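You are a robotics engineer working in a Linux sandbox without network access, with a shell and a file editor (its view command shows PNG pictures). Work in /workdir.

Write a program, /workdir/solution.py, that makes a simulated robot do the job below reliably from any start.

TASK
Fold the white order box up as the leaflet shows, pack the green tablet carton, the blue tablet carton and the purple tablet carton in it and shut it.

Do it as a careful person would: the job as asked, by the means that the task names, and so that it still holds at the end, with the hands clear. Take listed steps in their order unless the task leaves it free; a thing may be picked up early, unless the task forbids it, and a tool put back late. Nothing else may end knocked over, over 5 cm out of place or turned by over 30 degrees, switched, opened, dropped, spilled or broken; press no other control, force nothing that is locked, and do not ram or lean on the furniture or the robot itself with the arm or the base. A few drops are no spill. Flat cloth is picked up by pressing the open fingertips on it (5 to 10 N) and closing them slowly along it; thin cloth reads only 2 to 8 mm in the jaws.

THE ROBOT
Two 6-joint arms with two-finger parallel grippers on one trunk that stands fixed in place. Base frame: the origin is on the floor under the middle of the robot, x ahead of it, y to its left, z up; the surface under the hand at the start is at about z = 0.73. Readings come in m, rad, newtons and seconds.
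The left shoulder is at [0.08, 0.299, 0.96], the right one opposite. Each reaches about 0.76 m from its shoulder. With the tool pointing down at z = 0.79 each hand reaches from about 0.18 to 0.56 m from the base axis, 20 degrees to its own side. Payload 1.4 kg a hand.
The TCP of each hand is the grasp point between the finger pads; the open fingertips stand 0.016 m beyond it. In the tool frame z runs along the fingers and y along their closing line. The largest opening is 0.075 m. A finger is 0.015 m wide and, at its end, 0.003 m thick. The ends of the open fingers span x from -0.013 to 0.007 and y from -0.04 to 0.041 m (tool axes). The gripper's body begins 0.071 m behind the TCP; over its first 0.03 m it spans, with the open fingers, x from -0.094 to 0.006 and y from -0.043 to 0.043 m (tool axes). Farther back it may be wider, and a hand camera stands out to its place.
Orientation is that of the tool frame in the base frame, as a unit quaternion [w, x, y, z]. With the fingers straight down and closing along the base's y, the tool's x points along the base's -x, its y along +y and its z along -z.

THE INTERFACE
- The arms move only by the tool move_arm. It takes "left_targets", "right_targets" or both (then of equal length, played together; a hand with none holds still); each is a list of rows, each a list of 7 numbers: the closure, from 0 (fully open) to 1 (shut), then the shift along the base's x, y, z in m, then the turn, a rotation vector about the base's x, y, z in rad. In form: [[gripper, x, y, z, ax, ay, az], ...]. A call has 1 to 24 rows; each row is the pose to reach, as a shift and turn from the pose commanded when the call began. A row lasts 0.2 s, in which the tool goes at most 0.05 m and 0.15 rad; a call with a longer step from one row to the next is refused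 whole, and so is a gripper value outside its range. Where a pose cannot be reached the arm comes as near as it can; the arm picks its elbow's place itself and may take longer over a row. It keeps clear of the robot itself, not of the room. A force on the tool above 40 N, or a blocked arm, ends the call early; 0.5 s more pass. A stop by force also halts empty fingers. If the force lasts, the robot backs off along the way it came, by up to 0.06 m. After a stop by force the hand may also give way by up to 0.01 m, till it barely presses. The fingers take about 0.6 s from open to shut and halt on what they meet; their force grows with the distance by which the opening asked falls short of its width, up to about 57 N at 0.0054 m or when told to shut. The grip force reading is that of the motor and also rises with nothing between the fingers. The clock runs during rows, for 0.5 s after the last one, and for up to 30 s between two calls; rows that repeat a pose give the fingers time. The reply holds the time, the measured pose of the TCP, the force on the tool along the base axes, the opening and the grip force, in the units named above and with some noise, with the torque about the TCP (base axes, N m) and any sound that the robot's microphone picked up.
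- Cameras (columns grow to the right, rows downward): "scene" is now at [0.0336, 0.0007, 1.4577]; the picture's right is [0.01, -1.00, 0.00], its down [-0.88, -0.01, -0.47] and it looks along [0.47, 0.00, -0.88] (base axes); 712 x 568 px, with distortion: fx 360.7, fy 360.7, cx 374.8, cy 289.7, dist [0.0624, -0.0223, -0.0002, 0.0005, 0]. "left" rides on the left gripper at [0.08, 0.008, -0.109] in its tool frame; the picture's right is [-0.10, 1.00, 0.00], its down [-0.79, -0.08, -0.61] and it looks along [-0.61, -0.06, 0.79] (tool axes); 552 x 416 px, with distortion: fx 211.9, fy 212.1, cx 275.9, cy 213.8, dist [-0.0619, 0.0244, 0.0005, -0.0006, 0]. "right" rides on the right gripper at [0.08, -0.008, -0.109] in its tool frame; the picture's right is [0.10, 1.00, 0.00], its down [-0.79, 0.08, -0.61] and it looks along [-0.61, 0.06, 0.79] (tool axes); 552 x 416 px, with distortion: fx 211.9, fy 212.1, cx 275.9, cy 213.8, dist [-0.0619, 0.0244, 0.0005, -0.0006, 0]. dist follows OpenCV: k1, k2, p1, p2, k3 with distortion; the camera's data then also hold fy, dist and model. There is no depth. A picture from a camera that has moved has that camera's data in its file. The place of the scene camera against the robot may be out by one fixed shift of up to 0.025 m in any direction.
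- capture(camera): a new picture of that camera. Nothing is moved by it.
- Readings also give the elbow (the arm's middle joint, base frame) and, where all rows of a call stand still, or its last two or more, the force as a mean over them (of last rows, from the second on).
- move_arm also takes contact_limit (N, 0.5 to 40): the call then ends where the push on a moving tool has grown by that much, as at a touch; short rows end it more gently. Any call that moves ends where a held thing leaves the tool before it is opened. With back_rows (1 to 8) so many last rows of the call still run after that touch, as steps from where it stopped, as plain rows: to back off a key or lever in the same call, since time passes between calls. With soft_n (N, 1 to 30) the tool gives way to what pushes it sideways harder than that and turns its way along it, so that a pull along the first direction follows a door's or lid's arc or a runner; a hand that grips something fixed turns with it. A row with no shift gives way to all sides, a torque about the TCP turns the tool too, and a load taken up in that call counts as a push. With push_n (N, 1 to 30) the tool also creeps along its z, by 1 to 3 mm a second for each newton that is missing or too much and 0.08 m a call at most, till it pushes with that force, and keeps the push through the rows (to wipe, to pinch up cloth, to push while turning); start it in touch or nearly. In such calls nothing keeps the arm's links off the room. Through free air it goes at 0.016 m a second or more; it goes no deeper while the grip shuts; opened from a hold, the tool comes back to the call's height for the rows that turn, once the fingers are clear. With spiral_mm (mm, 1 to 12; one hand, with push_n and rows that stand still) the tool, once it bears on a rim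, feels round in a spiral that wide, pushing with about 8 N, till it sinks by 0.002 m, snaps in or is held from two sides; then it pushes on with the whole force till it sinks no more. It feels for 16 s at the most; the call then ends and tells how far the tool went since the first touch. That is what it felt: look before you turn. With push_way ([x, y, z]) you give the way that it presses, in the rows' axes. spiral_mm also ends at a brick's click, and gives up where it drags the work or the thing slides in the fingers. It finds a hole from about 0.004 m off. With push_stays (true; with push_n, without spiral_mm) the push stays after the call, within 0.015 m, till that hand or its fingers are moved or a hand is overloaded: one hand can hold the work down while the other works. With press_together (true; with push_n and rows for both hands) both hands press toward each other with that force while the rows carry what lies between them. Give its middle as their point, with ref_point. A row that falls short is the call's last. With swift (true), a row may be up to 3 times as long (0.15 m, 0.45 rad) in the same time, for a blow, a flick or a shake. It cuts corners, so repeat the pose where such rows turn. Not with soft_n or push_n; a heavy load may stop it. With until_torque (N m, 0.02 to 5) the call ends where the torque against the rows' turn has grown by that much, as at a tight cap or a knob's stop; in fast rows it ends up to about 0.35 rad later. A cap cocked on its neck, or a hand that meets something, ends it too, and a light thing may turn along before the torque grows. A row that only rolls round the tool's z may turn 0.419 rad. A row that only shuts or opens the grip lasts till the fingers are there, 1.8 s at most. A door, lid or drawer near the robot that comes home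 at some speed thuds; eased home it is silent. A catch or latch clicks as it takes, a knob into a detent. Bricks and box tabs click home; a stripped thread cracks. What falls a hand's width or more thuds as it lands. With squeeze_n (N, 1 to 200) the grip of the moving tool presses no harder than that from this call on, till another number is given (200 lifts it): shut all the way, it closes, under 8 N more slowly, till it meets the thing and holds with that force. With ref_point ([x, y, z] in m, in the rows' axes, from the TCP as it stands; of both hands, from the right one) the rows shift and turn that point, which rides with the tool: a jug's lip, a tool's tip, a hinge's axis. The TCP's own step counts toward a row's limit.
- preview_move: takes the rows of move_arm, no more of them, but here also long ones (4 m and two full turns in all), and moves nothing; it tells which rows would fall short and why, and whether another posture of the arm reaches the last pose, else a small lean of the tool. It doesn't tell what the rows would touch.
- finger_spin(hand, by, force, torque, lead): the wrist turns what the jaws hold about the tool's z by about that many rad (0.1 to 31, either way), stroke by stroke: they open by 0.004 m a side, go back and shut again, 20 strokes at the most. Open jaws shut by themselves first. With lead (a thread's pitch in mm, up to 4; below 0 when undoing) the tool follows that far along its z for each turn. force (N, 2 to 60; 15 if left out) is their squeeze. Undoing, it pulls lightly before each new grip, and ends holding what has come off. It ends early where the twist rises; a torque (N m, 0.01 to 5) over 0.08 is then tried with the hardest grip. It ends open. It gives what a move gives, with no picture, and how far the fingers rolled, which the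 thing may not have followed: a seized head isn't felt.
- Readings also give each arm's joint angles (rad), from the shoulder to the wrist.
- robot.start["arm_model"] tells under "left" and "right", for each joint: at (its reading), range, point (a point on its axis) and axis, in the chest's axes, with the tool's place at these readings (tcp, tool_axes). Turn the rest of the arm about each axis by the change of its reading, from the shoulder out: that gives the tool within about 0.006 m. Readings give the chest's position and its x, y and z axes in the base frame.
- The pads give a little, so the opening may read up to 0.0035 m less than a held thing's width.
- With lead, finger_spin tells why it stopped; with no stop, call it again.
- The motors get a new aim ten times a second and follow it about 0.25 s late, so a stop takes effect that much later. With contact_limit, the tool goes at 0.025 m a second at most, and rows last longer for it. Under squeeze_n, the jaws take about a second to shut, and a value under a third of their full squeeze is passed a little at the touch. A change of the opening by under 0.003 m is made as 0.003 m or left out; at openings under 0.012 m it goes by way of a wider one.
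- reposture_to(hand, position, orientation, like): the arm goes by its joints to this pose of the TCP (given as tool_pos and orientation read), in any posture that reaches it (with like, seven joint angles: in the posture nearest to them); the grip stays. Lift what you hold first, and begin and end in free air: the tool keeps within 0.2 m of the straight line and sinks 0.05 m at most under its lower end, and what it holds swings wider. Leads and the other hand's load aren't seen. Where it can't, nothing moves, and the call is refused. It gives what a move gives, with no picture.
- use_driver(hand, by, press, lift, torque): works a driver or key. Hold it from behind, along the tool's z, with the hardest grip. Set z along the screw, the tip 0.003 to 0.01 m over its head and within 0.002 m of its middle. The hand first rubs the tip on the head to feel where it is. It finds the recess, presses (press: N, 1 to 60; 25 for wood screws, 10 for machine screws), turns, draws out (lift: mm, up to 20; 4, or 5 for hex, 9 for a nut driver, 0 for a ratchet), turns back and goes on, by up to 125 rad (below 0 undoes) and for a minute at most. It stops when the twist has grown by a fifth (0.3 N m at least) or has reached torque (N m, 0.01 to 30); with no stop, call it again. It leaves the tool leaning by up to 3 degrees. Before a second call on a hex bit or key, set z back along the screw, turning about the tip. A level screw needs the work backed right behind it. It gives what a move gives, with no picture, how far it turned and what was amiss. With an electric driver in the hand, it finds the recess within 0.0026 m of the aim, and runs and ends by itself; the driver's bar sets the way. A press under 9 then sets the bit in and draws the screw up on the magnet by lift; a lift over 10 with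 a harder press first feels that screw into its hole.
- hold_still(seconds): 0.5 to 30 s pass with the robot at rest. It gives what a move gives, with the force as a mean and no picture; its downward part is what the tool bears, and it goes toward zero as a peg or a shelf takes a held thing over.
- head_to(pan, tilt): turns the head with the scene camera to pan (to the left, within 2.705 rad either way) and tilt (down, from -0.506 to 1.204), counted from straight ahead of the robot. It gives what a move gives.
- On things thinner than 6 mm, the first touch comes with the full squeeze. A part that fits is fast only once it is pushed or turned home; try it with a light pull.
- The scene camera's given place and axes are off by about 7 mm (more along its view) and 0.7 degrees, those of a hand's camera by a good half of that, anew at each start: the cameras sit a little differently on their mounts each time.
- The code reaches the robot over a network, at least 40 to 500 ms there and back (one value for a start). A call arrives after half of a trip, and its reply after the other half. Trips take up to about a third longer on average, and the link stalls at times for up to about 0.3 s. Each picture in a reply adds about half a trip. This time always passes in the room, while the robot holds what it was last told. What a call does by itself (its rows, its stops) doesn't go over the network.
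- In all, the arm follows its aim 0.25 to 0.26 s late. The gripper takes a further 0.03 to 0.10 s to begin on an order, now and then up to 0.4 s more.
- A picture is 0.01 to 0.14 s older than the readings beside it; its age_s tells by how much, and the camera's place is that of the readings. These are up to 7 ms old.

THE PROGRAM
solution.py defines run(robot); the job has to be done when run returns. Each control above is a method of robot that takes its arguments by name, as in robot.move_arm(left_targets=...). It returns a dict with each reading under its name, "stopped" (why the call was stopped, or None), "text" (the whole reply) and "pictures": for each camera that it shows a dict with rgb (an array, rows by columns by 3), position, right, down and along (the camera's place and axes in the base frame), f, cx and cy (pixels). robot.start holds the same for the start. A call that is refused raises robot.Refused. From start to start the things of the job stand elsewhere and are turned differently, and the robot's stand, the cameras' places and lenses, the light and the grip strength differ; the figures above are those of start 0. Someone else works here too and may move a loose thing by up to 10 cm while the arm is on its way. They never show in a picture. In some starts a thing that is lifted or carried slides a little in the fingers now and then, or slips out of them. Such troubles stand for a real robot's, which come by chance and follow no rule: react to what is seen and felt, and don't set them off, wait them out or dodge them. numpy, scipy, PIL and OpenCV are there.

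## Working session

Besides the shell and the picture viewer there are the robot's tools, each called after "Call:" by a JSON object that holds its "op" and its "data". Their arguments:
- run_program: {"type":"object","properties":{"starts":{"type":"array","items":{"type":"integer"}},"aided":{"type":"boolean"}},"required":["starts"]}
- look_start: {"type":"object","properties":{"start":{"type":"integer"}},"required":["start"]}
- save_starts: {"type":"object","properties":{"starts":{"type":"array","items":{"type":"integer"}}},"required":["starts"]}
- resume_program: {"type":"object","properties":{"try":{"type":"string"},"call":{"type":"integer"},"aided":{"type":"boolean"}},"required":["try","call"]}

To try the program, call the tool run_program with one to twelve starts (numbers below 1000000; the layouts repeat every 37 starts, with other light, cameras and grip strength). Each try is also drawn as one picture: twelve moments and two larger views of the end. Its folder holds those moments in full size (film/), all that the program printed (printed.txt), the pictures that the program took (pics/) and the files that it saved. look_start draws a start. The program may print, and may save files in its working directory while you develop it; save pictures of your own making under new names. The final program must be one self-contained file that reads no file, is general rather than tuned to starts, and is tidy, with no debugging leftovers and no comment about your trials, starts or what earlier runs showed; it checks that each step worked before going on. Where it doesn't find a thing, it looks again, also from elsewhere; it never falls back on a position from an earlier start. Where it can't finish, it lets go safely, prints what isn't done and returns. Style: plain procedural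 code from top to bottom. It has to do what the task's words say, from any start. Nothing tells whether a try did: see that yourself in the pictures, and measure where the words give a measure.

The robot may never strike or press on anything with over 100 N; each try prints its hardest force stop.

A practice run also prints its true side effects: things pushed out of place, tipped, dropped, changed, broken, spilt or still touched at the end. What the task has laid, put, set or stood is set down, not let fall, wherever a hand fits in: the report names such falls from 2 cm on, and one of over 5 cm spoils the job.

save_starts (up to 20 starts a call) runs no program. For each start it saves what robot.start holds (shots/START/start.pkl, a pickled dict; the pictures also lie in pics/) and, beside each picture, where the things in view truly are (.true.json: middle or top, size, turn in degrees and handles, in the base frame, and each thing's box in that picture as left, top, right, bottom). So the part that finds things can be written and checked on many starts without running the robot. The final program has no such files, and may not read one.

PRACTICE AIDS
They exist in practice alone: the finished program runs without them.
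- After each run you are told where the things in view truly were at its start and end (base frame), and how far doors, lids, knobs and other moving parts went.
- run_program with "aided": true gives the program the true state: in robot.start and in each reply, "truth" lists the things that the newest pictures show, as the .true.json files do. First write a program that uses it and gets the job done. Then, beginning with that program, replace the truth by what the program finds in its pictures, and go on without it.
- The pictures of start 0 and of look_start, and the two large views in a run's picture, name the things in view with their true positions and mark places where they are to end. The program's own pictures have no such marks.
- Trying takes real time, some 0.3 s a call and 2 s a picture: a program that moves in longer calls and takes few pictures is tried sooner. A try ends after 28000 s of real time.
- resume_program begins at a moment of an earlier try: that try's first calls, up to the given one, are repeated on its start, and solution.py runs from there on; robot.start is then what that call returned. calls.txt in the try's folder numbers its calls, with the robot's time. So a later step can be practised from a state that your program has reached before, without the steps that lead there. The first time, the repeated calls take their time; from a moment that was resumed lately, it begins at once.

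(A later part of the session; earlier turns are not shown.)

```bash
cd /workdir && cat c5.py
```

```text
# ---------------------------------------------------------------- folding a flap with one hand

# Card springs back, so each fold is taken further than it is to stay, and some are held there.
# crease, way outward, width (mm), the angle to fold it to, seconds to hold it, the least angle that it has to keep
FLAPS = {
    'right side': ((86.5, 0), (1, 0), 40.7, 150, 8, 72),
    'left side': ((-86.5, 0), (-1, 0), 40.7, 150, 8, 72),
    'wall top': ((0, -101), (0, -1), 41.2, 105, 0, 42),
    'right lid wing': ((82, 159), (1, 0), 33, 180, 0, 89),
    'left lid wing': ((-82, 159), (-1, 0), 33, 180, 0, 89),
    'lid flap': ((0, 200.6), (0, 1), 32.7, 111, 0, 54),
}
PRESS = 17.0


def flap_frame(box, name, facing):
    (x, y), way = FLAPS[name][:2]
    return crease_frame(box, (x + 18 * facing * (name == 'wall top'), y), way, facing)


def over_flap(box, name, facing):
    return straddle(flap_frame(box, name, facing), 10, 62, 0, OPEN)


def flap_outline(hand, name, facing):
    frame = flap_frame(ORIGIN, name, facing)
    return {hand: [over_flap(ORIGIN, name, facing)] + [straddle(frame, -33, 3, tilt, jaws, -1, (-4, -PRESS))
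                                                       for tilt, jaws in ((0, OPEN), (40, 55), (40, 20))]}


def flap_ways(*names):
    return [way(name, fold_flap, (hand, name, facing), flap_outline(hand, name, facing))
            for name in names for hand in HANDS for facing in (1, -1)]


def pinch_flap(hand, name, facing):
    """One stroke: the inner finger holds the card down while the outer one takes the flap's edge up.

    Tells whether the flap came high enough to be folded right over.
    """
    width, final, seconds = FLAPS[name][2:5]
    frame = flap_frame(S.mean[BOX], name, facing)
    start = max(angle(name), 0)
    flat, hold = width * sind(start) < 8, seconds and start > 48
    inner = -min(69 - width * cosd(start), width + 9, 36 if name == 'wall top' else 99)
    level = -2.5 if flat else 0
    come_down(hand, straddle(frame, inner, 11, level, OPEN, -1))
    settle(hand)
    go(hand, straddle(frame, inner, 3, level, OPEN, -1),
       straddle(frame, inner, 3, level, OPEN, -1, (0, -PRESS), 0.1 if flat else -1), step=0.005)
    inner, height = fingertip(hand, frame, -1)
    level = np.degrees(np.arcsin(pose(hand)[1][:, 2] @ frame.out)) - 0.3
    depth, force, path = max(width * sind(start) - 3, 1), (-4.5, -PRESS), []
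    top = np.clip(np.degrees(np.arcsin(np.clip((width * sind(55) - depth) / -inner, 0, 1))), 40 if hold else 28, 40)
    for share in np.clip(np.arange(-2, 14) / 10, 0, 1):
        tilt, reach = level + share * (top - level), -inner - 4 * share * flat
        lead = np.degrees(np.arcsin(min(1, (depth + reach * sind(tilt)) / width)))
        flush = reach * cosd(tilt) + 1.5
        span = flush + width * cosd(lead)
        path.append(straddle(frame, -reach, height, tilt, span, -1, force, -0.5 if flat and not share else -1, min(16, span - flush)))
    go(hand, *path, swing=0.14, squeeze_n=16)
    note('stroke', round(start), round(inner), round(height), name, 'lead', round(lead), round(opening(hand) - span))  #dev
    ready = lead > 50 and not flat
    if ready:
        over = min(final, 158)
        last = (1.5 + 1.5 * cosd(over) - inner * sind(over)) / sind(over - top)
        for jaws, squeeze in ((max(flush, last), 16), (last, 28)):
            go(hand, *[straddle(frame, inner, height, top, w, -1, force)
                       for w in np.linspace(opening(hand), jaws, 2 + int(abs(opening(hand) - jaws) / 4))[1:]], squeeze_n=squeeze)
        note('closed', name, round(opening(hand)), round(jaws))  #dev
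        if final > over:
            last = max(last, 18)
            go(hand, *[straddle(frame, inner, height, np.degrees(np.arcsin(3 / last)), last, -1, (0, -PRESS), 0.2)] * 2)
            wait(2)
            note('flattened', name)  #dev
            go(hand, straddle(frame, inner, height, top, last, -1, (0, -PRESS)))
        if hold:
            wait(seconds)
            note('held', name, round(opening(hand)), round(S.reply[hand + '_grasp_force']))  #dev
    inner = fingertip(hand, frame, -1)[0]
    go(hand, *[straddle(frame, inner, height, top, w, -1, (0, -PRESS)) for w in np.linspace(opening(hand), OPEN, 5)[1:]],
       straddle(frame, inner, height, 10, OPEN, -1, (0, -PRESS)), squeeze_n=200)
    inner = fingertip(hand, frame, -1)[0]
    go(hand, straddle(frame, inner, height, 10, OPEN, -1), straddle(frame, inner, 25, 10, OPEN, -1))
    return ready and (hold or not seconds)


def fold_flap(hand, name, facing):
    approach(hand, over_flap(S.mean[BOX], name, facing), {name: (0, 105)} if name in S.tried else None)
    S.tried.add(name)
    for stroke in range(6):
        try:
            over = pinch_flap(hand, name, facing)
        except Halted:
            over = False
            let_go(hand)
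            loosen(0.012, 5)
        loosen(0.006, 2)
        go(hand, over_flap(S.mean[BOX], name, facing), free=True)
        see_box(hand, {name: (0, 105 if over else min(angle(name) + 75, 105))})
        if over and angle(name) > FLAPS[name][5]:
            return True
        place = S.mean[None, :3]
        if stroke and angle(name) < 8 or ease(flap_outline(hand, name, facing), place) < ENOUGH or from_edge(place) < -0.005:
            break
    return False


# ---------------------------------------------------------------- the ears

def ear_name(end, which):
    return ('right ' if which > 0 else 'left ') + ('back' if end > 0 else 'front') + ' ear'


def ear_pose(box, end, which, fold, z=3, press=0, wide=0, shift=0):
    """One fingertip is the pivot on the flat card while the other is behind the ear (end: 1 back, which: 1 right)."""
    pivot = np.array([which * 30, end * 86])
    behind = 1.5 + 4 * (fold > 60) + wide
    push = np.array([which * (86.5 - 34 * sind(fold) + behind * cosd(fold)), end * (53.3 + 34 * cosd(fold) + behind * sind(fold))])
    span = np.linalg.norm(push - pivot)
    way = about(UP, which * end * np.degrees(np.arcsin(6 / span)))[:2, :2] @ (push - pivot) / span
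    frame = crease_frame(box, pivot, way, -which * end)
    return straddle(frame, shift, z, 5 if fold < 20 else 3, min(np.sqrt(span ** 2 - 36), OPEN), -1, (0, -press))


def ear_ways():
    return [way(ear_name(end, which), fold_ear, (hand, end, which),
                {hand: [ear_pose(ORIGIN, end, which, 0, 55, wide=25)] + [ear_pose(ORIGIN, end, which, fold, 3, 14) for fold in (0, 90, 160)]})
            for end in (1, -1) for which in (1, -1) for hand in HANDS]


def fold_ear(hand, end, which):
    name = ear_name(end, which)
    side = PANELS[name][0]
    approach(hand, ear_pose(S.mean[BOX], end, which, 0, 55, wide=25), {name: (0, 105)} if name in S.tried else None)
    S.tried.add(name)
    S.done.discard('upright ' + side)
    box = S.mean[:3].copy()
    shift = np.clip(38 * cosd(angle(side)) - 34 * sind(angle(name) - 10) - 3, 0, 25)
    come_down(hand, ear_pose(box, end, which, 0, 55, wide=25), *[ear_pose(box, end, which, 0, z, wide=25, shift=shift) for z in (55, 14)])
    go(hand, ear_pose(box, end, which, 0, 11, wide=25), step=0.007, free=True)
    settle(hand, 0.003)
    go(hand, ear_pose(box, end, which, 0, wide=25), ear_pose(box, end, which, 0, 3, 14, wide=25), step=0.005)
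    for fold in (0, 30, 60, 90, 120, 140, 160):
        go(hand, ear_pose(box, end, which, fold - 15, 3, 14), ear_pose(box, end, which, fold, 3, 14), step=0.005, swing=0.06)
    note('swept', name, side)  #dev
    go(hand, *[ear_pose(box, end, which, fold, 3, 14) for fold in (140, 120, 100, 80)], ear_pose(box, end, which, 70),
       ear_pose(box, end, which, 70, 55), ear_pose(box, end, which, 0, 55, wide=25))
    loosen(0.003, 1.5)
    expect(FOLD[side], 68, 6)
    see_box(hand, {name: (0, 105)})
    return angle(name) > 68


def upright_ways():
    """Sweeping the ears leaves the sides leaning outward; a grip on each sets it upright again."""
    return [way('upright ' + name, slide_box, (hand, name, facing), grip_outline(hand, name, facing))
            for name in ('right side', 'left side') for hand in HANDS for facing in (1, -1)]


# ---------------------------------------------------------------- the front, with one hand holding the floor down

FRONT = [FOLD['front wall'], FOLD['wall top'], FOLD['inner wall']]


def hold_path(box, side):
    """The way of the holding hand from the back onto the floor; its camera is at that side (1 right)."""
    frame = crease_frame(box, (15 * side, 0), (0, 1), -side)
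    return [straddle(frame, r, z, -35, 0, force=(0, -push)) for r, z, push in ((45, 60, 0), (27, 14, 0), (25, 4, 0), (25, 4, PRESS))]


def hold_down(hand, path_at):
    """Set the shut fingers down along the path that path_at gives for the box, and leave them pressing."""
    rest(other(hand))
    approach(hand, changed(path_at(S.mean[BOX])[0], jaws=OPEN))
    path = path_at(S.mean[BOX])
    go(hand, path[0], path[0], path[1], free=True)
    go(hand, *path[2:], step=0.005)
    loosen(0.002, 0.7)
    return path


def front_frame(box, side):
    return crease_frame(box, (12 * side, -56.5), (0, -1), side)


def raise_pose(box, side, fold, jaws, back=20, pull=0):
    """The jaws round the standing hem, `back` mm from its foot, with the front wall folded by so much."""
    tilt = -20 + 0.55 * fold
    return straddle(front_frame(box, side), 41 * cosd(fold) - back * sind(tilt), 1.5 + 41 * sind(fold) + back * cosd(tilt),
                    tilt, jaws, force=(-pull * sind(fold), pull * cosd(fold)))


# The outer fingertip pushes the front wall nearly upright (further, and it would push the ears in). The inner
# one then rolls the hem (wall top and inner wall) over the ears, and the jaws pinch it down.
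# outer fingertip (r, z), tilt, jaws, where the force bears, the force (outward, up)
RISE = ((82, 50, -60, OPEN, 0, 0, 0), (80, 17, -60, 50, 0, 0, 0), (45, 16, -60, 50, -1, -2, 0), (26, 17, -60, 50, 0, -3, 0),
        (14, 20, -60, 50, 1, -4, 1), (8, 22, -60, 50, 1, -5, 0), (3.5, 22, -60, 50, 1, -5.5, 0))
ROLL = ((3.5, 22, -49, 46, 0, -4, -2), (3.5, 22, -37, 43, -1, -2.5, -5), (3.5, 18, -33, 40, -1, -2, -9), (3.5, 12, -32, 37, -1, -2, -13))
PINCH = ((3, 13, -32, 30, -1, -2, -12), (3, 14, -30, 23, -1, -2, -7), (3, 17, -20, 17, -1, -2, -3))
LOWER = ((3, 18, 0, 22, 0, -1, -2), (3, 13, 0, 25, 0, -1, -4))
SHUT = ((3, 13, 0, 10, 0, -1, -2), (3, 4, 0, 10, 0, -1, -14))


def tuck_path(box, side, steps, squeeze=0):
    return [straddle(front_frame(box, side), r, z, tilt, jaws, 1, force, bears, squeeze) for r, z, tilt, jaws, bears, *force in steps]


def follow(hand, path, tries=1):
    """Go through the waypoints one by one, each time adding what the soft arm lacked before.

    Each is gone to up to `tries` times while the hand is off it. Gives how far off the last one it stays.
    """
    offset = np.zeros(3)
    for w in path:
        for _ in range(tries):
            go(hand, changed(w, p=w.p + offset), step=0.012)
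            short = w.p - pose(hand)[0]
            offset = np.clip(offset + 0.45 * short, -0.012, 0.012)
            if np.linalg.norm(short) < 0.0025:
                break
            S.last_q[hand] = read_joints(hand)
        i = [w is x for x in path].index(True); note(i, (short @ about(UP, S.mean[2]) * 1000).round()[1:], (lid_truth() if i in (0, 4) else '') if S.packed else front_truth())  #dev
    return np.linalg.norm(short)


def raise_front(hand, side):
    """Crease the front wall by lifting it by its hem."""
    approach(hand, raise_pose(S.mean[BOX], side, 0, OPEN, 70))
    box = S.mean[:3].copy()
    go(hand, raise_pose(box, side, 0, 45, 70), raise_pose(box, side, 0, 45), free=True)
    fold = 30 * (1 < grip(hand, raise_pose(box, side, 0, 0), 40) < 8)
    if fold:
        follow(hand, [raise_pose(box, side, up, 0, pull=4.5) for up in (20, 45, 65)])
    go(hand, raise_pose(box, side, fold, 0), *[raise_pose(box, side, fold, 45)] * 3, raise_pose(box, side, fold, OPEN, 70), squeeze_n=200)
    expect(FOLD['front wall'], fold, 5)


def seat_tabs(hand, box, side):
    """Squeeze the double wall shut, then ease the grip while pushing down, so that the pads drag the tabs home."""
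    shut, push = tuck_path(box, side, SHUT, 10)
    go(hand, *tuck_path(box, side, LOWER), step=0.005, squeeze_n=200)
    go(hand, *[shut] * 3)
    wait(1)
    thickness = opening(hand)
    note('squeezed', round(thickness, 1), round(fingertip(hand, front_frame(box, side), 1)[1]), front_truth())  #dev
    if 6 < thickness < 11:
        for force in (30, 22, 16, 12, 8):
            if S.clicks < 2:
                go(hand, *[push] * 4, squeeze_n=force)
        note('eased', S.clicks, front_truth())  #dev
        go(hand, changed(raised(push, 0), p=pose(hand)[0]))
    return 6 < thickness < 21


def tuck_front(hand, side):
    """Roll the hem over the ears and work the double wall until its two tabs click into their slots."""
    approach(hand, tuck_path(S.mean[BOX], side, RISE)[0], {'front wall': (0, 90)})
    box = S.mean[:3].copy()
    rise, roll = tuck_path(box, side, RISE), tuck_path(box, side, ROLL)
    expect(FRONT, (52, 56, 35), (5, 5, 20))
    go(hand, rise[0], changed(rise[0], jaws=50), rise[1], free=True)
    if follow(hand, rise[1:] + roll, 3) < 0.012:
        go(hand, *tuck_path(box, side, PINCH, 8), step=0.005, squeeze_n=35)
        note('pinched', round(opening(hand)), front_truth())  #dev
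        for _ in range(4):
            if not seat_tabs(hand, box, side) or S.clicks > 1:
                break
    last = raised(S.aim[hand], 0, jaws=max(S.aim[hand].jaws, 40))
    go(hand, last, last, raised(last, 0.05), raised(last, 0.05, jaws=OPEN), squeeze_n=200)


def front_ways():
    return [way('front', fold_front, (holder, side),
                {holder: hold_path(ORIGIN, side)[::3],
                 other(holder): [raise_pose(ORIGIN, side, fold, 45, 70) for fold in (0, 65)] + tuck_path(ORIGIN, side, (RISE + ROLL + LOWER + SHUT)[::2])}, 90 + 90 * side)
            for holder, side in (('right', 1), ('left', -1))]


def fold_front(holder, side):
    worker = other(holder)
    path = hold_down(holder, lambda box: hold_path(box, side))
    try:
        for _ in range(4):
            if S.clicks < 2:
                (raise_front if angle('front wall') < 20 else tuck_front)(worker, side)
    finally:
        if S.clicks > 1:
            S.done.add('front')
            expect(FRONT, (89, 81, 98), 2)
            expect([FOLD[name] for name in ('right side', 'left side', 'right front ear', 'left front ear')], 89, 1)
    go(holder, *path[2::-1], raised(path[0], 0.04))
    loosen(0.003, 1)
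    see_box(worker)


# ---------------------------------------------------------------- the lid, with one hand holding the box down

LID = [FOLD['back wall'], FOLD['lid']]
# The lid's fold and the flap's bend, the push and the pinch, and where the two fingertips are on lid and flap:
# bending the flap in while its edge is high over the front wall, the same with its edge on that wall, and going in.
BEND_HIGH = ((146, 60, 2, 0.5, 55, 24), (147, 75, 2, 2, 55, 25), (148, 88, 2, 3, 55, 25), (150, 99, 2.5, 3.5, 55, 24), (153, 108, 3, 4, 56, 23))
BEND_LOW = ((156, 50, 1, 0, 58, 22), (157, 66, 1, 1, 58, 27), (157, 82, 1, 3, 58, 27), (157, 98, 1.5, 4, 58, 26), (157, 112, 2, 5, 56, 24))
ENTER = ((158, 110, 4, 4.5, 56, 22), (163, 110, 5, 4.5, 56, 19), (168, 106, 6, 4, 56, 16))


def lid_fold():
    return S.mean[LID].sum()


def weigh_path(box, side):
    """The way of the holding hand over the front wall onto the middle carton."""
    frame = crease_frame(box, (10 * side, -10), (0, -1), side)
    return [straddle(frame, back * sind(40), 20 + back * cosd(40) + up, -40, 0, force=(0, -push))
            for back, up, push in ((70, 12, 0), (2, 8, 0), (0, 0, 0), (0, 0, 13))]


def stop_path(box, side, further=0):
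    """The way of the holding hand onto the top of the front wall."""
    frame = crease_frame(box, (22 * side, further - 52), (0, -1), side)
    return [straddle(frame, r, z, -55, 0, force=(0, -push)) for r, z, push in ((30, 75, 0), (1, 60, 0), (0, 46, 0), (0, 46, 16))]


def wing_pose(box, side, fold, jaws, above=0, pull=0):
    """The jaws round a standing wing (1 right), with the back wall folded by so much."""
    frame = crease_frame(box, (side * 81, 56.5 + 104 * cosd(fold) - 21 * sind(fold)), (side, 0), side)
    w = straddle(frame, 0, 104 * sind(fold) + 21 * cosd(fold) - 10 + above, 0, jaws)
    return waypoint(w.p, w.R, jaws, pull * (cosd(fold) * UP - sind(fold) * frame.along), ORIGIN)


def on_lid(fold, far, off=0):
    """The point `far` mm along the lid's outside and `off` mm from it, in the plane across the back wall's foot.

    `fold` is the angle of lid and back wall together; the wall goes first.
    """
    wall, off = min(fold - np.clip(angle('lid'), 0, 56), 90), off + 1.5
    return np.array([41 * cosd(wall) + far * cosd(fold) + off * sind(fold), 1.5 + 41 * sind(wall) + far * sind(fold) - off * cosd(fold)])


def on_flap(fold, bend, far):
    return on_lid(fold, 103, -1.5) + [far * cosd(fold + bend) + 1.5 * sind(fold + bend), far * sind(fold + bend) - 1.5 * cosd(fold + bend)]


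def lid_frame(box, side):
    return crease_frame(box, (0, 56.5), (0, 1), -side)


def against(fold, push):
    return -push * sind(fold), push * cosd(fold)


def scoop_pose(box, side, fold, push=0, off=0, far=72):
    """The open jaws round the lid's ridge, the outer fingertip behind the lid."""
    return straddle(lid_frame(box, side), *on_lid(fold, far, off), np.interp(fold, (45, 90, 120), (-58, -45, -42)), 70, 1,
                    against(fold + np.interp(fold, (60, 100), (0, 25)), push))


def ridge_pose(box, side, fold, bend, push, pinch, far, deep):
    """One fingertip pushes behind the lid's ridge, `far` mm along it, and the other `deep` mm down the flap."""
    rear = on_lid(fold, far)
    line = rear - on_flap(fold, bend, deep)
    rear[0] += np.interp(bend + fold, (210, 235), (0, 3.6))       # the back wall gives way a little
    return straddle(lid_frame(box, side), *rear, np.degrees(np.arctan2(line[1], line[0])), np.linalg.norm(line), 1,
                    np.add(against(fold, push), against(fold + bend, pinch)), 0)


def press_pose(box, side, fold, push, off=0, far=50, tilt=-18, jaws=OPEN):
    return straddle(lid_frame(box, side), *on_lid(fold, far, off), tilt, jaws, 1, against(fold, push))


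def has_sprung():
    return S.sprung[1] > 20


def lid_outline(holder, side):
    holding, working = stop_path(ORIGIN, side)[::3], [ridge_pose(ORIGIN, side, *step) for step in BEND_HIGH[::3] + ENTER[1:]]
    if has_sprung():
        working += [press_pose(ORIGIN, side, lid_fold(), 4, 10, 10, -45, 0)]
    else:
        holding += weigh_path(ORIGIN, side)[::3]
        working += [wing_pose(ORIGIN, side, fold, 30, 30) for fold in (0, 40, 72)]
        working += [scoop_pose(ORIGIN, side, *step) for step in ((33, 0, 12, 130), (33,), (100, 3))]
    return {holder: holding, other(holder): working + [press_pose(ORIGIN, side, 180, 14)]}


def lid_ways():
    return [way('lid', None, (holder, side), lid_outline(holder, side), 90 + 90 * side) for holder, side in (('left', 1), ('right', -1))]


def lift_lid(hand, side):
    """Crease the back wall by lifting the lid by one wing, so that a finger fits under it."""
    approach(hand, wing_pose(S.mean[BOX], side, 0, OPEN, 50))
    box = S.mean[:3].copy()
    go(hand, wing_pose(box, side, 0, 30, 50), wing_pose(box, side, 0, 30), free=True)
    fold = 40 * (1 < grip(hand, wing_pose(box, side, 0, 0), 20) < 8)
    if fold:
        go(hand, *[wing_pose(box, side, up, 0, pull=2.5) for up in range(12, 73, 12)])
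        wait(6)
        go(hand, wing_pose(box, side, 55, 0), wing_pose(box, side, fold, 0))
    go(hand, *[wing_pose(box, side, fold, 30)] * 3, wing_pose(box, side, fold, 30, 50), wing_pose(box, side, fold, OPEN, 50), squeeze_n=200)
    see_box(hand, {'back wall': (0, 70)})


def hold_front_wall(hand, box, side):
    """Set the holding fingertips on the front wall; where they slip off it, try a little more to the other side."""
    further = 0
    for _ in range(3):
        path = stop_path(box, side, further)
        go(hand, path[1], free=True)
        settle(hand)
        go(hand, *path[2:], step=0.005)
        outside, height = fingertip(hand, front_frame(box, side), 0) + [4, 0]
        note('stop', round(outside), round(height))  #dev
        if height > 30:
            return path
        further += 5 * np.sign(outside)
        slipped = changed(path[2], p=pose(hand)[0])
        go(hand, slipped, raised(slipped, 0.065 - height / 1000))
    raise Halted


def swing_lid(holder, side):
    """Swing the lid over from where it lies, and bring the holding hand to the front wall."""
    worker = other(holder)
    weigh = hold_down(holder, lambda box: weigh_path(box, side))
    S.tried.add('lid')
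    for _ in range(2):
        if lid_fold() < 22:
            lift_lid(worker, side)
    box, fold = S.mean[:3].copy(), lid_fold()
    if fold < 22:
        raise Halted
    S.sprung = (45, 15)
    travel(worker, scoop_pose(box, side, fold, 0, 12, 130))
    go(worker, scoop_pose(box, side, fold, 0, 10), free=True)
    go(worker, *[scoop_pose(box, side, up, 2) for up in range(50, 101, 10) if up > fold])
    follow(worker, [scoop_pose(box, side, 112, 3), scoop_pose(box, side, 120, 3), ridge_pose(box, side, 122, 58, 2.5, 1, 70, 14)], 3)
    note('over', lid_truth())  #dev

    # With the ridge between the worker's fingers the box stays put while the holder moves on.
    go(holder, weigh[2])
    go(holder, raised(weigh[0], -0.007), stop_path(box, side)[0], free=True)
    stop = hold_front_wall(holder, box, side)
    go(worker, ridge_pose(box, side, 135, 58, 2.5, 0.5, 66, 16))
    return stop


def swing_lid_again(holder, side):
    """A lid that has sprung open folds too soon and sets its wings on the ears, so it is pushed close to its hinge."""
    worker = other(holder)
    rest(worker)
    approach(holder, changed(stop_path(S.mean[BOX], side)[0], jaws=OPEN))
    S.tried.add('lid')
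    box, fold = S.mean[:3].copy(), min(lid_fold(), 140)
    go(holder, *[stop_path(box, side)[0]] * 2, free=True)
    stop = hold_front_wall(holder, box, side)
    travel(worker, press_pose(box, side, fold, 0, 45, 60, -45, 0))
    go(worker, press_pose(box, side, fold, 0, 12, 10, -45, 0), free=True)
    go(worker, *[press_pose(box, side, up, 4, 0, 10, -45, 0) for up in np.linspace(fold, 148, 5)], step=0.008)
    note('hinge', lid_truth())  #dev
    go(worker, press_pose(box, side, 148, 3, 0, 20, -42, 70), press_pose(box, side, 148, 2, 0, 55, -35, 70), step=0.008)
    return stop


def steer_flap(hand, box, side):
    """Bend the flap in while the lid comes down; tells whether it went down inside the front wall."""
    for steps in (BEND_HIGH, BEND_LOW, BEND_HIGH):
        short = follow(hand, [ridge_pose(box, side, *step) for step in steps + ENTER], 3)
        note('steered', round(short * 1000), (fingertip(hand, lid_frame(box, side), -1) + [56.5, 0]).round(), lid_truth())  #dev
        if short < 0.007:
            go(hand, ridge_pose(box, side, 171, 90, 9, 0, 50, 8), press_pose(box, side, 177, 9))
            note('down', round(fingertip(hand, lid_frame(box, side), 1)[1]))  #dev
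            if fingertip(hand, lid_frame(box, side), 1)[1] < 47.5:
                return True
    return False


def tuck_lid(holder, side):
    """Swing the lid over, steer its flap into the box and press it home."""
    worker = other(holder)
    stop = (swing_lid_again if has_sprung() else swing_lid)(holder, side)
    box = S.mean[:3].copy()
    S.sprung = np.maximum(S.sprung, (52, 40))
    if steer_flap(worker, box, side):
        S.sprung = (55, 56)
        go(worker, press_pose(box, side, 180, 14))
        go(holder, stop[2], raised(stop[0], -0.02), stop[0])
        wait(8)
        note('pressed', lid_truth())  #dev
        go(worker, press_pose(box, side, 180, 0), press_pose(box, side, 180, 0, 70))
    else:
        expect(LID, S.sprung, 8)
        go(worker, ridge_pose(box, side, 135, 62, 2, 0, 70, 16), scoop_pose(box, side, 115, 2),
           *[scoop_pose(box, side, lid_fold(), 0, 15, far) for far in (72, 130)])
        go(holder, stop[2], stop[0])


def cartons_show(view):
    """Whether the blue or the purple band shows where the box is."""
    points = ground_grid(S.mean, 0.18, 0.003) + (CARD + CARTON_TOP) * UP
    colour = sample(np.log(view.rgb), project(view, points))
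    colour -= colour.mean(-1, keepdims=True)
    colour -= np.median(colour[45:76, 45:76], (0, 1))
    free = visible(view, points) & (look_up(S.room, points) > 0.02) & (look_up(S.footing, points) > 0)
    hues = np.array([BANDS[name] - np.mean(BANDS[name]) for name in ('blue', 'purple')])
    like = np.linalg.norm(colour[..., None, :] - hues, axis=-1) < 0.5 * np.linalg.norm(hues, axis=1)
    S.quality = ndimage.binary_opening(like.any(-1) & free, np.ones((2, 2))).sum()  #dev
    return ndimage.binary_opening(like.any(-1) & free, np.ones((2, 2))).sum() > 20


def shut_box():
    """Tuck the lid in, take the hands off and tell whether it stays shut: if it springs open, the cartons show."""
    if 'lid' not in S.tried:
        tuck_lid(*bring(lid_ways()).arguments)
    expect(LID, S.sprung, 10)
    loosen(0.01, 3)
    rest(*HANDS)
    view = picture('scene')
    is_open = cartons_show(view)
    note('bands', S.quality)  #dev
    expect(LID + [FOLD['lid flap']], (*S.sprung, 56) if is_open else (87, 95, 83), 10 if is_open else 3)
    view = look(view, {'back wall': (0, 70)} if is_open else None) or find_box()
    if is_open:
        S.tried.discard('lid')
    return not is_open and not cartons_show(view)
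```

```bash
cd /workdir && cat lg.sh; for s in 140 143 146; do echo "=== $s"; ./lg.sh 080_start$s 7 9 '^$' 4500; done
```

```text
#!/bin/bash
# lg.sh run from_mark to_mark [exclude regex] [maxchars]
for d in $(ls -d runs/$1 2>/dev/null || ls -d runs/$1*); do echo "## $d"; awk -v a="$2" -v b="$3" 'BEGIN{on=(a<0)} {if(on)print} /^== MARK/{if($3==a)on=1; if($3==b)on=0}' $d/log.txt | grep -Ev "${4:-zzzz}" | cut -c1-130 | sed 's/ side//; s/^ *//; s/stopped in row//; s/the force on the tool passed its limit.*/FORCE/; s/the held thing left the tool/LEFT/; s/; the comman.*//; s/  */ /g; s/\. / /g; s/\.\]/]/g; s/\[ /[/g; s/-0 /0 /g; s/^look/L/; s/q0\./q/; s/tight travel/TT/; s/'"'"'//g; s/ $//' | tr '\n' '|' | head -c ${5:-4000}; echo; done
=== 140
## runs/080_start140
plan lid=0 22 [0.38 0.08 6.24] legs 1|leg left front wall -1 [0.38 0.08 6.24]|L 721 l q69 [-15 -7 -1]|grip 8.9|L 730 l q67 [-5 -7 -1]|way (right, -1) [0.24]|L 736 r q68 [-7 -7 -1]|L 742 l q83 [-6 -6 -2]|grip 2.2|!! 749 lift_lid ["left hand out of reach, approached as far as the arm can: row 1 (row 1: the arm cant take that pose from th|bands 79|L 758 s q55 [47 85 75] bw42/33 Lw103/90|Error first_leg:1171 < bring:1189 < shut_box:1744 < keep_trying:1208 < <lambda>:2122 < run:2131 Stuck(there is no room for the li|END 1375.3 Rs89 Ls88 Rfe90 Lfe90 Rbe89 Lbe89 fw89 wt80 iw98 bw33 Rw97 Lw90 fl55|
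=== 143
## runs/080_start143
plan lid=0 22 [0.38 0.07 358.07] legs 1|leg right left 1 [0.38 0.07 358.07]|L 659 r q64 [3 0 0]|grip 2.0|L 668 r q66 [-2 -1 -0]|way (right, -1) [0.25]|L 671 r q72 [-1 -1 0]|L 677 l q78 [1 0 -1]|grip 2.6|L 686 l q64 [1 1 0] bw32/33 lid0/14 Lw98/90|0 [0 2] bw91 lid16 fl59 [-1 -1 0]|1 [-1 -0]|2 [3 -2]|over bw91 lid29 fl60 [-1 -1 0]|stop 0 44|0 [3 -0] bw90 lid54 fl64 [-1 -1 0]|1 [-1 1]|2 [-2 -0]|3 [-1 -1]|4 [1 -1] bw83 lid69 fl104 [-1 0 0]|5 [1 -2]|6 [2 1]|7 [2 0]|steered 2 [-43 49] bw85 lid82 fl108 [-1 0 0]|down 51|0 [-1 2] bw84 lid71 fl63 [-1 0 0]|1 [0 -1]|2 [0 1]|3 [-1 0]|4 [0 1] bw84 lid74 fl111 [-1 1 0]|5 [0 1]|6 [-1 -2]|7 [1 -0]|steered 1 [-42 48] bw85 lid81 fl108 [-1 1 0]|down 51|0 [0 0] bw82 lid64 fl64 [0 1 0]|1 [2 -0]|2 [0 -0]|3 [0 -2]|4 [-1 -2] bw82 lid68 fl105 [0 1 0]|5 [1 -1]|6 [2 -1]|7 [2 1]|steered 2 [-43 47] bw86 lid82 fl99 [0 1 0]|down 51|bands 151|L 761 s q66 [0 2 1] wt81/94 iw97/85 bw59/52 Lw98/90|way (right, -1) [0.25]|L 765 r q57 [-1 1 1] wt81/94 iw97/85 Lw98/90|stop 0 43|hinge bw85 lid59 fl64 [2 -1 0]|0 [0 1] bw81 lid66 fl64 [2 -1 0]|1 [0 1]|2 [-1 1]|3 [0 -1]|4 [0 -2] bw82 lid68 fl105 [2 -1 0]|5 [1 -2]|6 [1 -0]|7 [2 1]|steered 2 [-42 47] bw85 lid82 fl109 [2 0 0]|down 50|0 [0 1] bw84 lid72 fl65 [2 0 0]|1 [2 0]|2 [-2 -1]|3 [0 0]|4 [1 0] bw84 lid73 fl110 [2 0 0]|5 [0 0]|6 [0 -2]|7 [1 0]|steered 1 [-42 48] bw85 lid81 fl107 [2 1 0]|down 50|0 [-1 3] bw82 lid64 fl65 [2 1 0]|1 [1 -4]|2 [0 -0]|3 [-1 1]|4 [-2 0] bw82 lid68 fl110 [2 1 0]|5 [-1 -1]|6 [-1 -2]|7 [1 1]|steered 1 [-42 47] bw85 lid81 fl107 [2 1 0]|down 51|bands 138|L 831 s q66 [0 3 1] wt81/95 iw97/84 bw60/52 Lw98/90|way (right, -1) [0.25]|L 835 r q52 [-1 4 0] wt81/95 iw97/84 bw60/52 Lw98/90|stop 0 42|hinge bw81 lid61 fl65 [1 -4 0]|0 [0 1] bw80 lid65 fl65 [1 -4 0]|1 [1 1]|2 [0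 -0]|3 [0 -2]|4 [-1 -2] bw81 lid67 fl112 [1 -4 0]|5 [-1 -2]|6 [0 -2]|7 [1 -1]|steered 2 [-42 49] bw85 lid78 fl117 [1 -4 0]|down 49|0 [0 1] bw83 lid71 fl69 [1 -4 0]|1 [-1 -1]|2 [-2 2]|3 [-1 0]|4 [-2 1] bw84 lid72 fl122 [1 -3 0]|5 [-1 1]|6 [-1 -2]|7 [0 -2]|steered 2 [-40 50] bw84 lid76 fl119 [1 -3 0]|down 49|0 [0 2] bw81 lid64 fl71 [2 -3 0]|1 [0 -2]|2 [0 -1]|3 [-2 -2]|4 [-1 -2] bw80 lid66 fl115 [2 -3 0]|5 [-1 -2]|6 [0 -2]|7 [2 -1]|steered 2 [-42 48] bw85 lid79 fl117 [2 -3 0]|down 49|bands 138|L 907 s q68 [-1 5 2] wt81/95 iw97/84 bw61/51 Lw98/90 fl58/71|way (right, -1) [0.25]|L 911 r q51 [-2 6 1] wt81/95 iw97/84 bw59/51 Lw98/90 fl62/71|stop 1 42|hinge bw77 lid60 fl71 [2 -5 0]|0 [0 2] bw79 lid65 fl71 [2 -5 0]|1 [0 1]|2 [-2 1]|3 [-1 0]|4 [-2 -1] bw80 lid66 fl118 [2 -5 0]|5 [-4 -1]|6 [-1 -2]|7 [-1 -2]|steered 3 [-39 49] bw84 lid74 fl128 [2 -5 0]|down 49|0 [0 0] bw84 lid68 fl76 [2 -5 0]|1 [1 0]|2 [-2 -2]|3 [0 1]|4 [0 3] bw84 lid73 fl122 [2 -4 0]|5 [0 1]|6 [-1 -2]|7 [0 -3]|steered 3 [-40 50] bw84 lid75 fl121 [2 -4 0]|down 49|0 [-1 3] bw80 lid64 fl77 [2 -4 0]|1 [-1 -3]|2 [0 -2]|3 [-2 0]|4 [-4 0] bw79 lid65 fl125 [2 -4 0]|5 [-3 -1]|6 [0 1]|7 [-1 -2]|steered 2 [-39 49] bw84 lid75 fl125 [2 -4 0]|down 49|bands 155|L 994 s q69 [-2 3 2] wt81/95 iw97/84 bw60/51 Lw98/89 fl58/76|way (right, -1) [0.25]|L 998 r q57 [-2 3 1] wt81/95 iw97/84 Lw98/89 fl63/76|stop -1 43|hinge bw86 lid53 fl76 [2 -3 0]|0 [1 2] bw80 lid66 fl76 [2 -2 0]|1 [-2 1]|2 [-1 0]|3 [-2 -1]|4 [-3 -0] bw80 lid66 fl118 [2 -2 0]|5 [-2 -1]|6 [-2 -2]|7 [-1 -2]|steered 2 [-39 49] bw85 lid77 fl120 [2 -2 0]|down 49|0 [-1 2] bw84 lid72 fl76 [2 -2 0]|1 [-1 -0]|2 [-2 0]|3 [-2 -1]|4 [0 2] bw84 lid73 fl118 [2 -2 0]|5 [0 2]|6 [-1 -2]|7 [-1 -2]|steered 2 [-39 49] bw85 lid78 fl118 [2 -2 0]|down 49|0 [0 3] bw82 lid64 fl76 [2 -2 0]|1 [0 -4]|2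 [-1 -0]|3 [-2 -1]|4 [-2 -1] bw81 lid66 fl116 [2 -2 0]|5 [-1 -1]|6 [-2 -0]|7 [-1 -1]|steered 1 [-39 48] bw85 lid78 fl119 [2 -2 0]|down 49|Error call:2092 < go:235 < tuck_lid:1725 < shut_box:1744 < keep_trying:1208 < <lambda>:2122 KeyboardInterrupt(time)|END 1901.4 Rs91 Ls90 Rfe90 Lfe90 Rbe89 Lbe87 fw90 wt95 iw84 bw52 lid48 Rw95 Lw89 fl76|
=== 146
## runs/080_start146
plan lid=0 18 [0.38 0.07 -352.7 ] legs 1|leg right left 1 [0.38 0.07 -352.7 ]|L 609 r q63 [1 -2 0]|grip 2.1|L 617 r q54 [1 6 -1]|way (right, -1) [0.24]|L 620 r q61 [0 7 -1]|L 626 l q80 [2 2 -1]|grip 2.5|!! 633 lift_lid ["left hand out of reach, approached as far as the arm can: row 1 (row 1: the arm cant take that pose from th|bands 293|L 641 s q82 [1 -3 0] bw29/32|plan lid=-1 15 [0.37 0.02 -353.67] legs 0|way (right, -1) [0.19]|plan lid=-1 15 [0.37 0.02 -353.67] legs 0|way (right, -1) [0.19]|L 647 r q65 [-1 1 -0]|0 [-3 4] bw91 lid16 fl64 [1 -2 0]|1 [-2 1]|2 [5 1]|over bw91 lid32 fl64 [1 -2 0]|stop 0 39|0 [3 2] bw91 lid57 fl68 [0 -6 0]|1 [-2 7]|2 [0 -2]|3 [1 -2]|4 [2 2] bw84 lid74 fl110 [0 -5 0]|5 [2 0]|6 [1 -3]|7 [1 -4]|steered 5 [-44 54] bw85 lid81 fl109 [0 -5 0]|down 48|0 [-2 -2] bw83 lid70 fl68 [0 -5 0]|1 [-1 -0]|2 [-1 1]|3 [0 1]|4 [1 -1] bw84 lid74 fl119 [0 -5 0]|5 [1 -1]|6 [0 -4]|7 [0 -6]|steered 6 [-42 54] bw85 lid78 fl116 [0 -5 0]|down 49|0 [-2 -2] bw79 lid64 fl69 [0 -5 0]|1 [1 -0]|2 [0 1]|3 [0 -1]|4 [-1 -2] bw82 lid68 fl116 [0 -5 0]|5 [0 -2]|6 [1 -1]|7 [4 -1]|steered 4 [-46 49] bw85 lid82 fl111 [0 -5 0]|down 49|bands 120|L 747 s q73 [1 -5 -0] wt82/92 iw98/87 bw56/52 fl59/68|plan lid=50 15 [0.35 0.04 -354.01] legs 1|leg right front wall -1 [0.35 0.04 -354.01]|L 751 r q49 [1 -5 -0] wt82/92 iw98/87 fl59/68|L 755 s q75 [0 -7 -1] wt81/92 iw98/87 fl60/68|plan lid=50 15 [0.35 0.04 -354.54] legs 1|leg right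 front wall -1 [0.35 0.04 -354.54]|L 759 r q57 [0 -6 -0] wt81/92 iw98/87|grip 8.8|L 768 r q54 [-2 -1 1] wt81/91 iw98/88|way (right, -1) [0.23]|L 771 r q37 [-2 -1 1] wt81/91 iw98/88|L 775 s q69 [0 -4 -1] wt81/91 iw98/88|way (right, -1) [0.22]|L 779 r q39 [0 -4 -1] wt81/91 iw98/88|L 783 s q71 [0 -5 -1] wt81/91 iw98/88|way (right, -1) [0.22]|L 787 r q41 [0 -5 -1] wt81/91 iw98/88|L 791 s q72 [0 -5 -1] wt81/91 iw98/88|way (right, -1) [0.22]|L 795 r q41 [0 -5 -1] wt81/91 iw98/88|L 799 s q72 [0 -5 -1] wt81/91 iw98/88|way (right, -1) [0.22]|L 803 r q58 [-4 62 -8] wt81/91 iw98/88|way (right, -1) [0.2]|L 806 r q37 [-4 44 -4] wt81/91 iw98/88|L 810 s q75 [1 -2 1] wt81/91 iw97/88|way (right, -1) [0.25]|L 814 r q46 [1 -2 1] wt81/91 iw97/88|L 818 s q76 [1 -2 1] wt81/91 iw97/88 Rw98/91|way (right, -1) [0.25]|L 822 r q45 [1 -2 1] wt81/91 iw97/88 Rw98/91|L 826 s q77 [1 -2 1] wt80/91 iw97/88 Rw98/91|way (right, -1) [0.25]|L 830 r q48 [1 -2 1] wt80/91 iw97/88 Rw98/91|L 834 s q75 [1 -2 1] wt80/91 iw97/88 Rw98/91|way (right, -1) [0.25]|L 838 r q47 [1 -2 1] wt80/91 iw97/88 Rw98/91|L 842 s q77 [1 -2 1] wt80/91 iw97/88 Rw98/91|way (right, -1) [0.25]|L 846 r q44 [1 -2 1] wt80/91 iw97/88 Rw98/91|L 850 s q76 [1 -2 1] wt80/91 iw97/88 Rw98/91|way (right, -1) [0.25]|L 854 r q44 [1 -2 1] wt80/91 iw97/88 Rw98/91|L 858 s q76 [1 -2 0] wt80/91 iw97/88 Rw99/91|Error keep_trying:1214 < <lambda>:2122 < run:2131 Stuck(lid)|END 1362.0 Rs89 Ls89 Rfe90 Lfe90 Rbe87 Lbe86 fw89 wt91 iw88 bw50 lid49 Rw91 Lw87 fl68|
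```

```bash
cd /workdir && grep -h '^!!' runs/080_start14[06]/log.txt | cut -c1-600; echo; cat tc.py; cat tl2.py; ls runs/080_start140 runs/080_start140/film | head -50
```

```text
# tc.py RUN: carton places in the box (true), per look
from vt import *
import glob
def inb(t,b):
    R=about(UP,b['yaw'])[:2,:2]; p=(np.array(t['centre'][:2])-b['centre'][:2])@R*1000
    return '%4d%4d%4d z%d'%(*p,wrap(2*(t['yaw']-b['yaw']-90))/2,t['foot_top_z'][1]*1000-730)
for d in sorted(sum([glob.glob(f'runs/{r}_start*') for r in sys.argv[1:]],[])):
    L=pickle.load(open(d+'/log.pkl','rb')); on=False; out=[]
    for e in L:
        if e['what']=='mark' and e['tag']==6: on=True
        if e['what']=='mark' and e['tag']==7:
            on=False; T=e['truth']; out.append('END '+' '.join(n[0]+inb(T[n+' tablet carton'],T['box']) for n in BANDS))
        if on and e['what']=='carton' and e['r'] is not None:
            S.mean=e['box']; x=in_box_frame(e['r'])
            if abs(x[0])<90 and abs(x[1])<60: T=e['truth']; out.append('%s seen%4d%4d true%s'%(e['a'][0][0],x[0],x[1],inb(T[e['a'][0]+' tablet carton'],T['box'])))
    if out: print(d[5:],' | '.join(out))
from vt import *
def trace(run,a,b):
    L=pickle.load(open(f'runs/{run}/log.pkl','rb')); print('##',run)
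    for i,e in enumerate(L):
        if e['what']=='look': S.mean=e['post']
        if e['what']=='look' and a<=e['call']<=b: print('  look',e['view0']['camera'],round(e['q'],2),S.mean[:3].round(3),S.mean[LID].round(),np.degrees(joint_error('left')).round(1),np.degrees(joint_error('right')).round(1))
        if e['what']!='move_arm' or not a<=e['call']<=b: continue
        S.reply=e; side=1 if abs(wrap(S.mean[2]))>90 else -1; w='right' if side>0 else 'left'
        fr=crease_frame(S.mean[:3],(0,0),(0,1),-side); h=[k[:-8] for k in e['args'] if 'targets' in k][0]
        f,r=fingertip(h,fr,-1),fingertip(h,fr,1); p,R=pose(h)
        print('%d %s n%d f%4d%4d r%4d%4d x%d w%d G%d F%s %s q%s'%(e['call'],'W' if h==w else 'H',len(e['args'][h+'_targets']),*f,*r,in_box_frame(np.r_[(p+R@TIP)[:2],0])[0],opening(h),e[h+'_grasp_force'],(np.array(e[h+'_contact_force'])@about(UP,S.mean[2])).round().astype(int),(e['stopped'] or '')[:30],read_joints(h).round(1)))
trace(sys.argv[1],int(sys.argv[2]),int(sys.argv[3]))
runs/080_start140:
calls.txt
film
film.png
log.pkl
log.txt
pics
printed.txt
solution.py

runs/080_start140/film:
00_0s.png
01_49s.png
02_101s.png
03_145s.png
04_232s.png
05_332s.png
06_517s.png
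07_712s.png
08_882s.png
09_1031s.png
10_1276s.png
11_1376s.png
```

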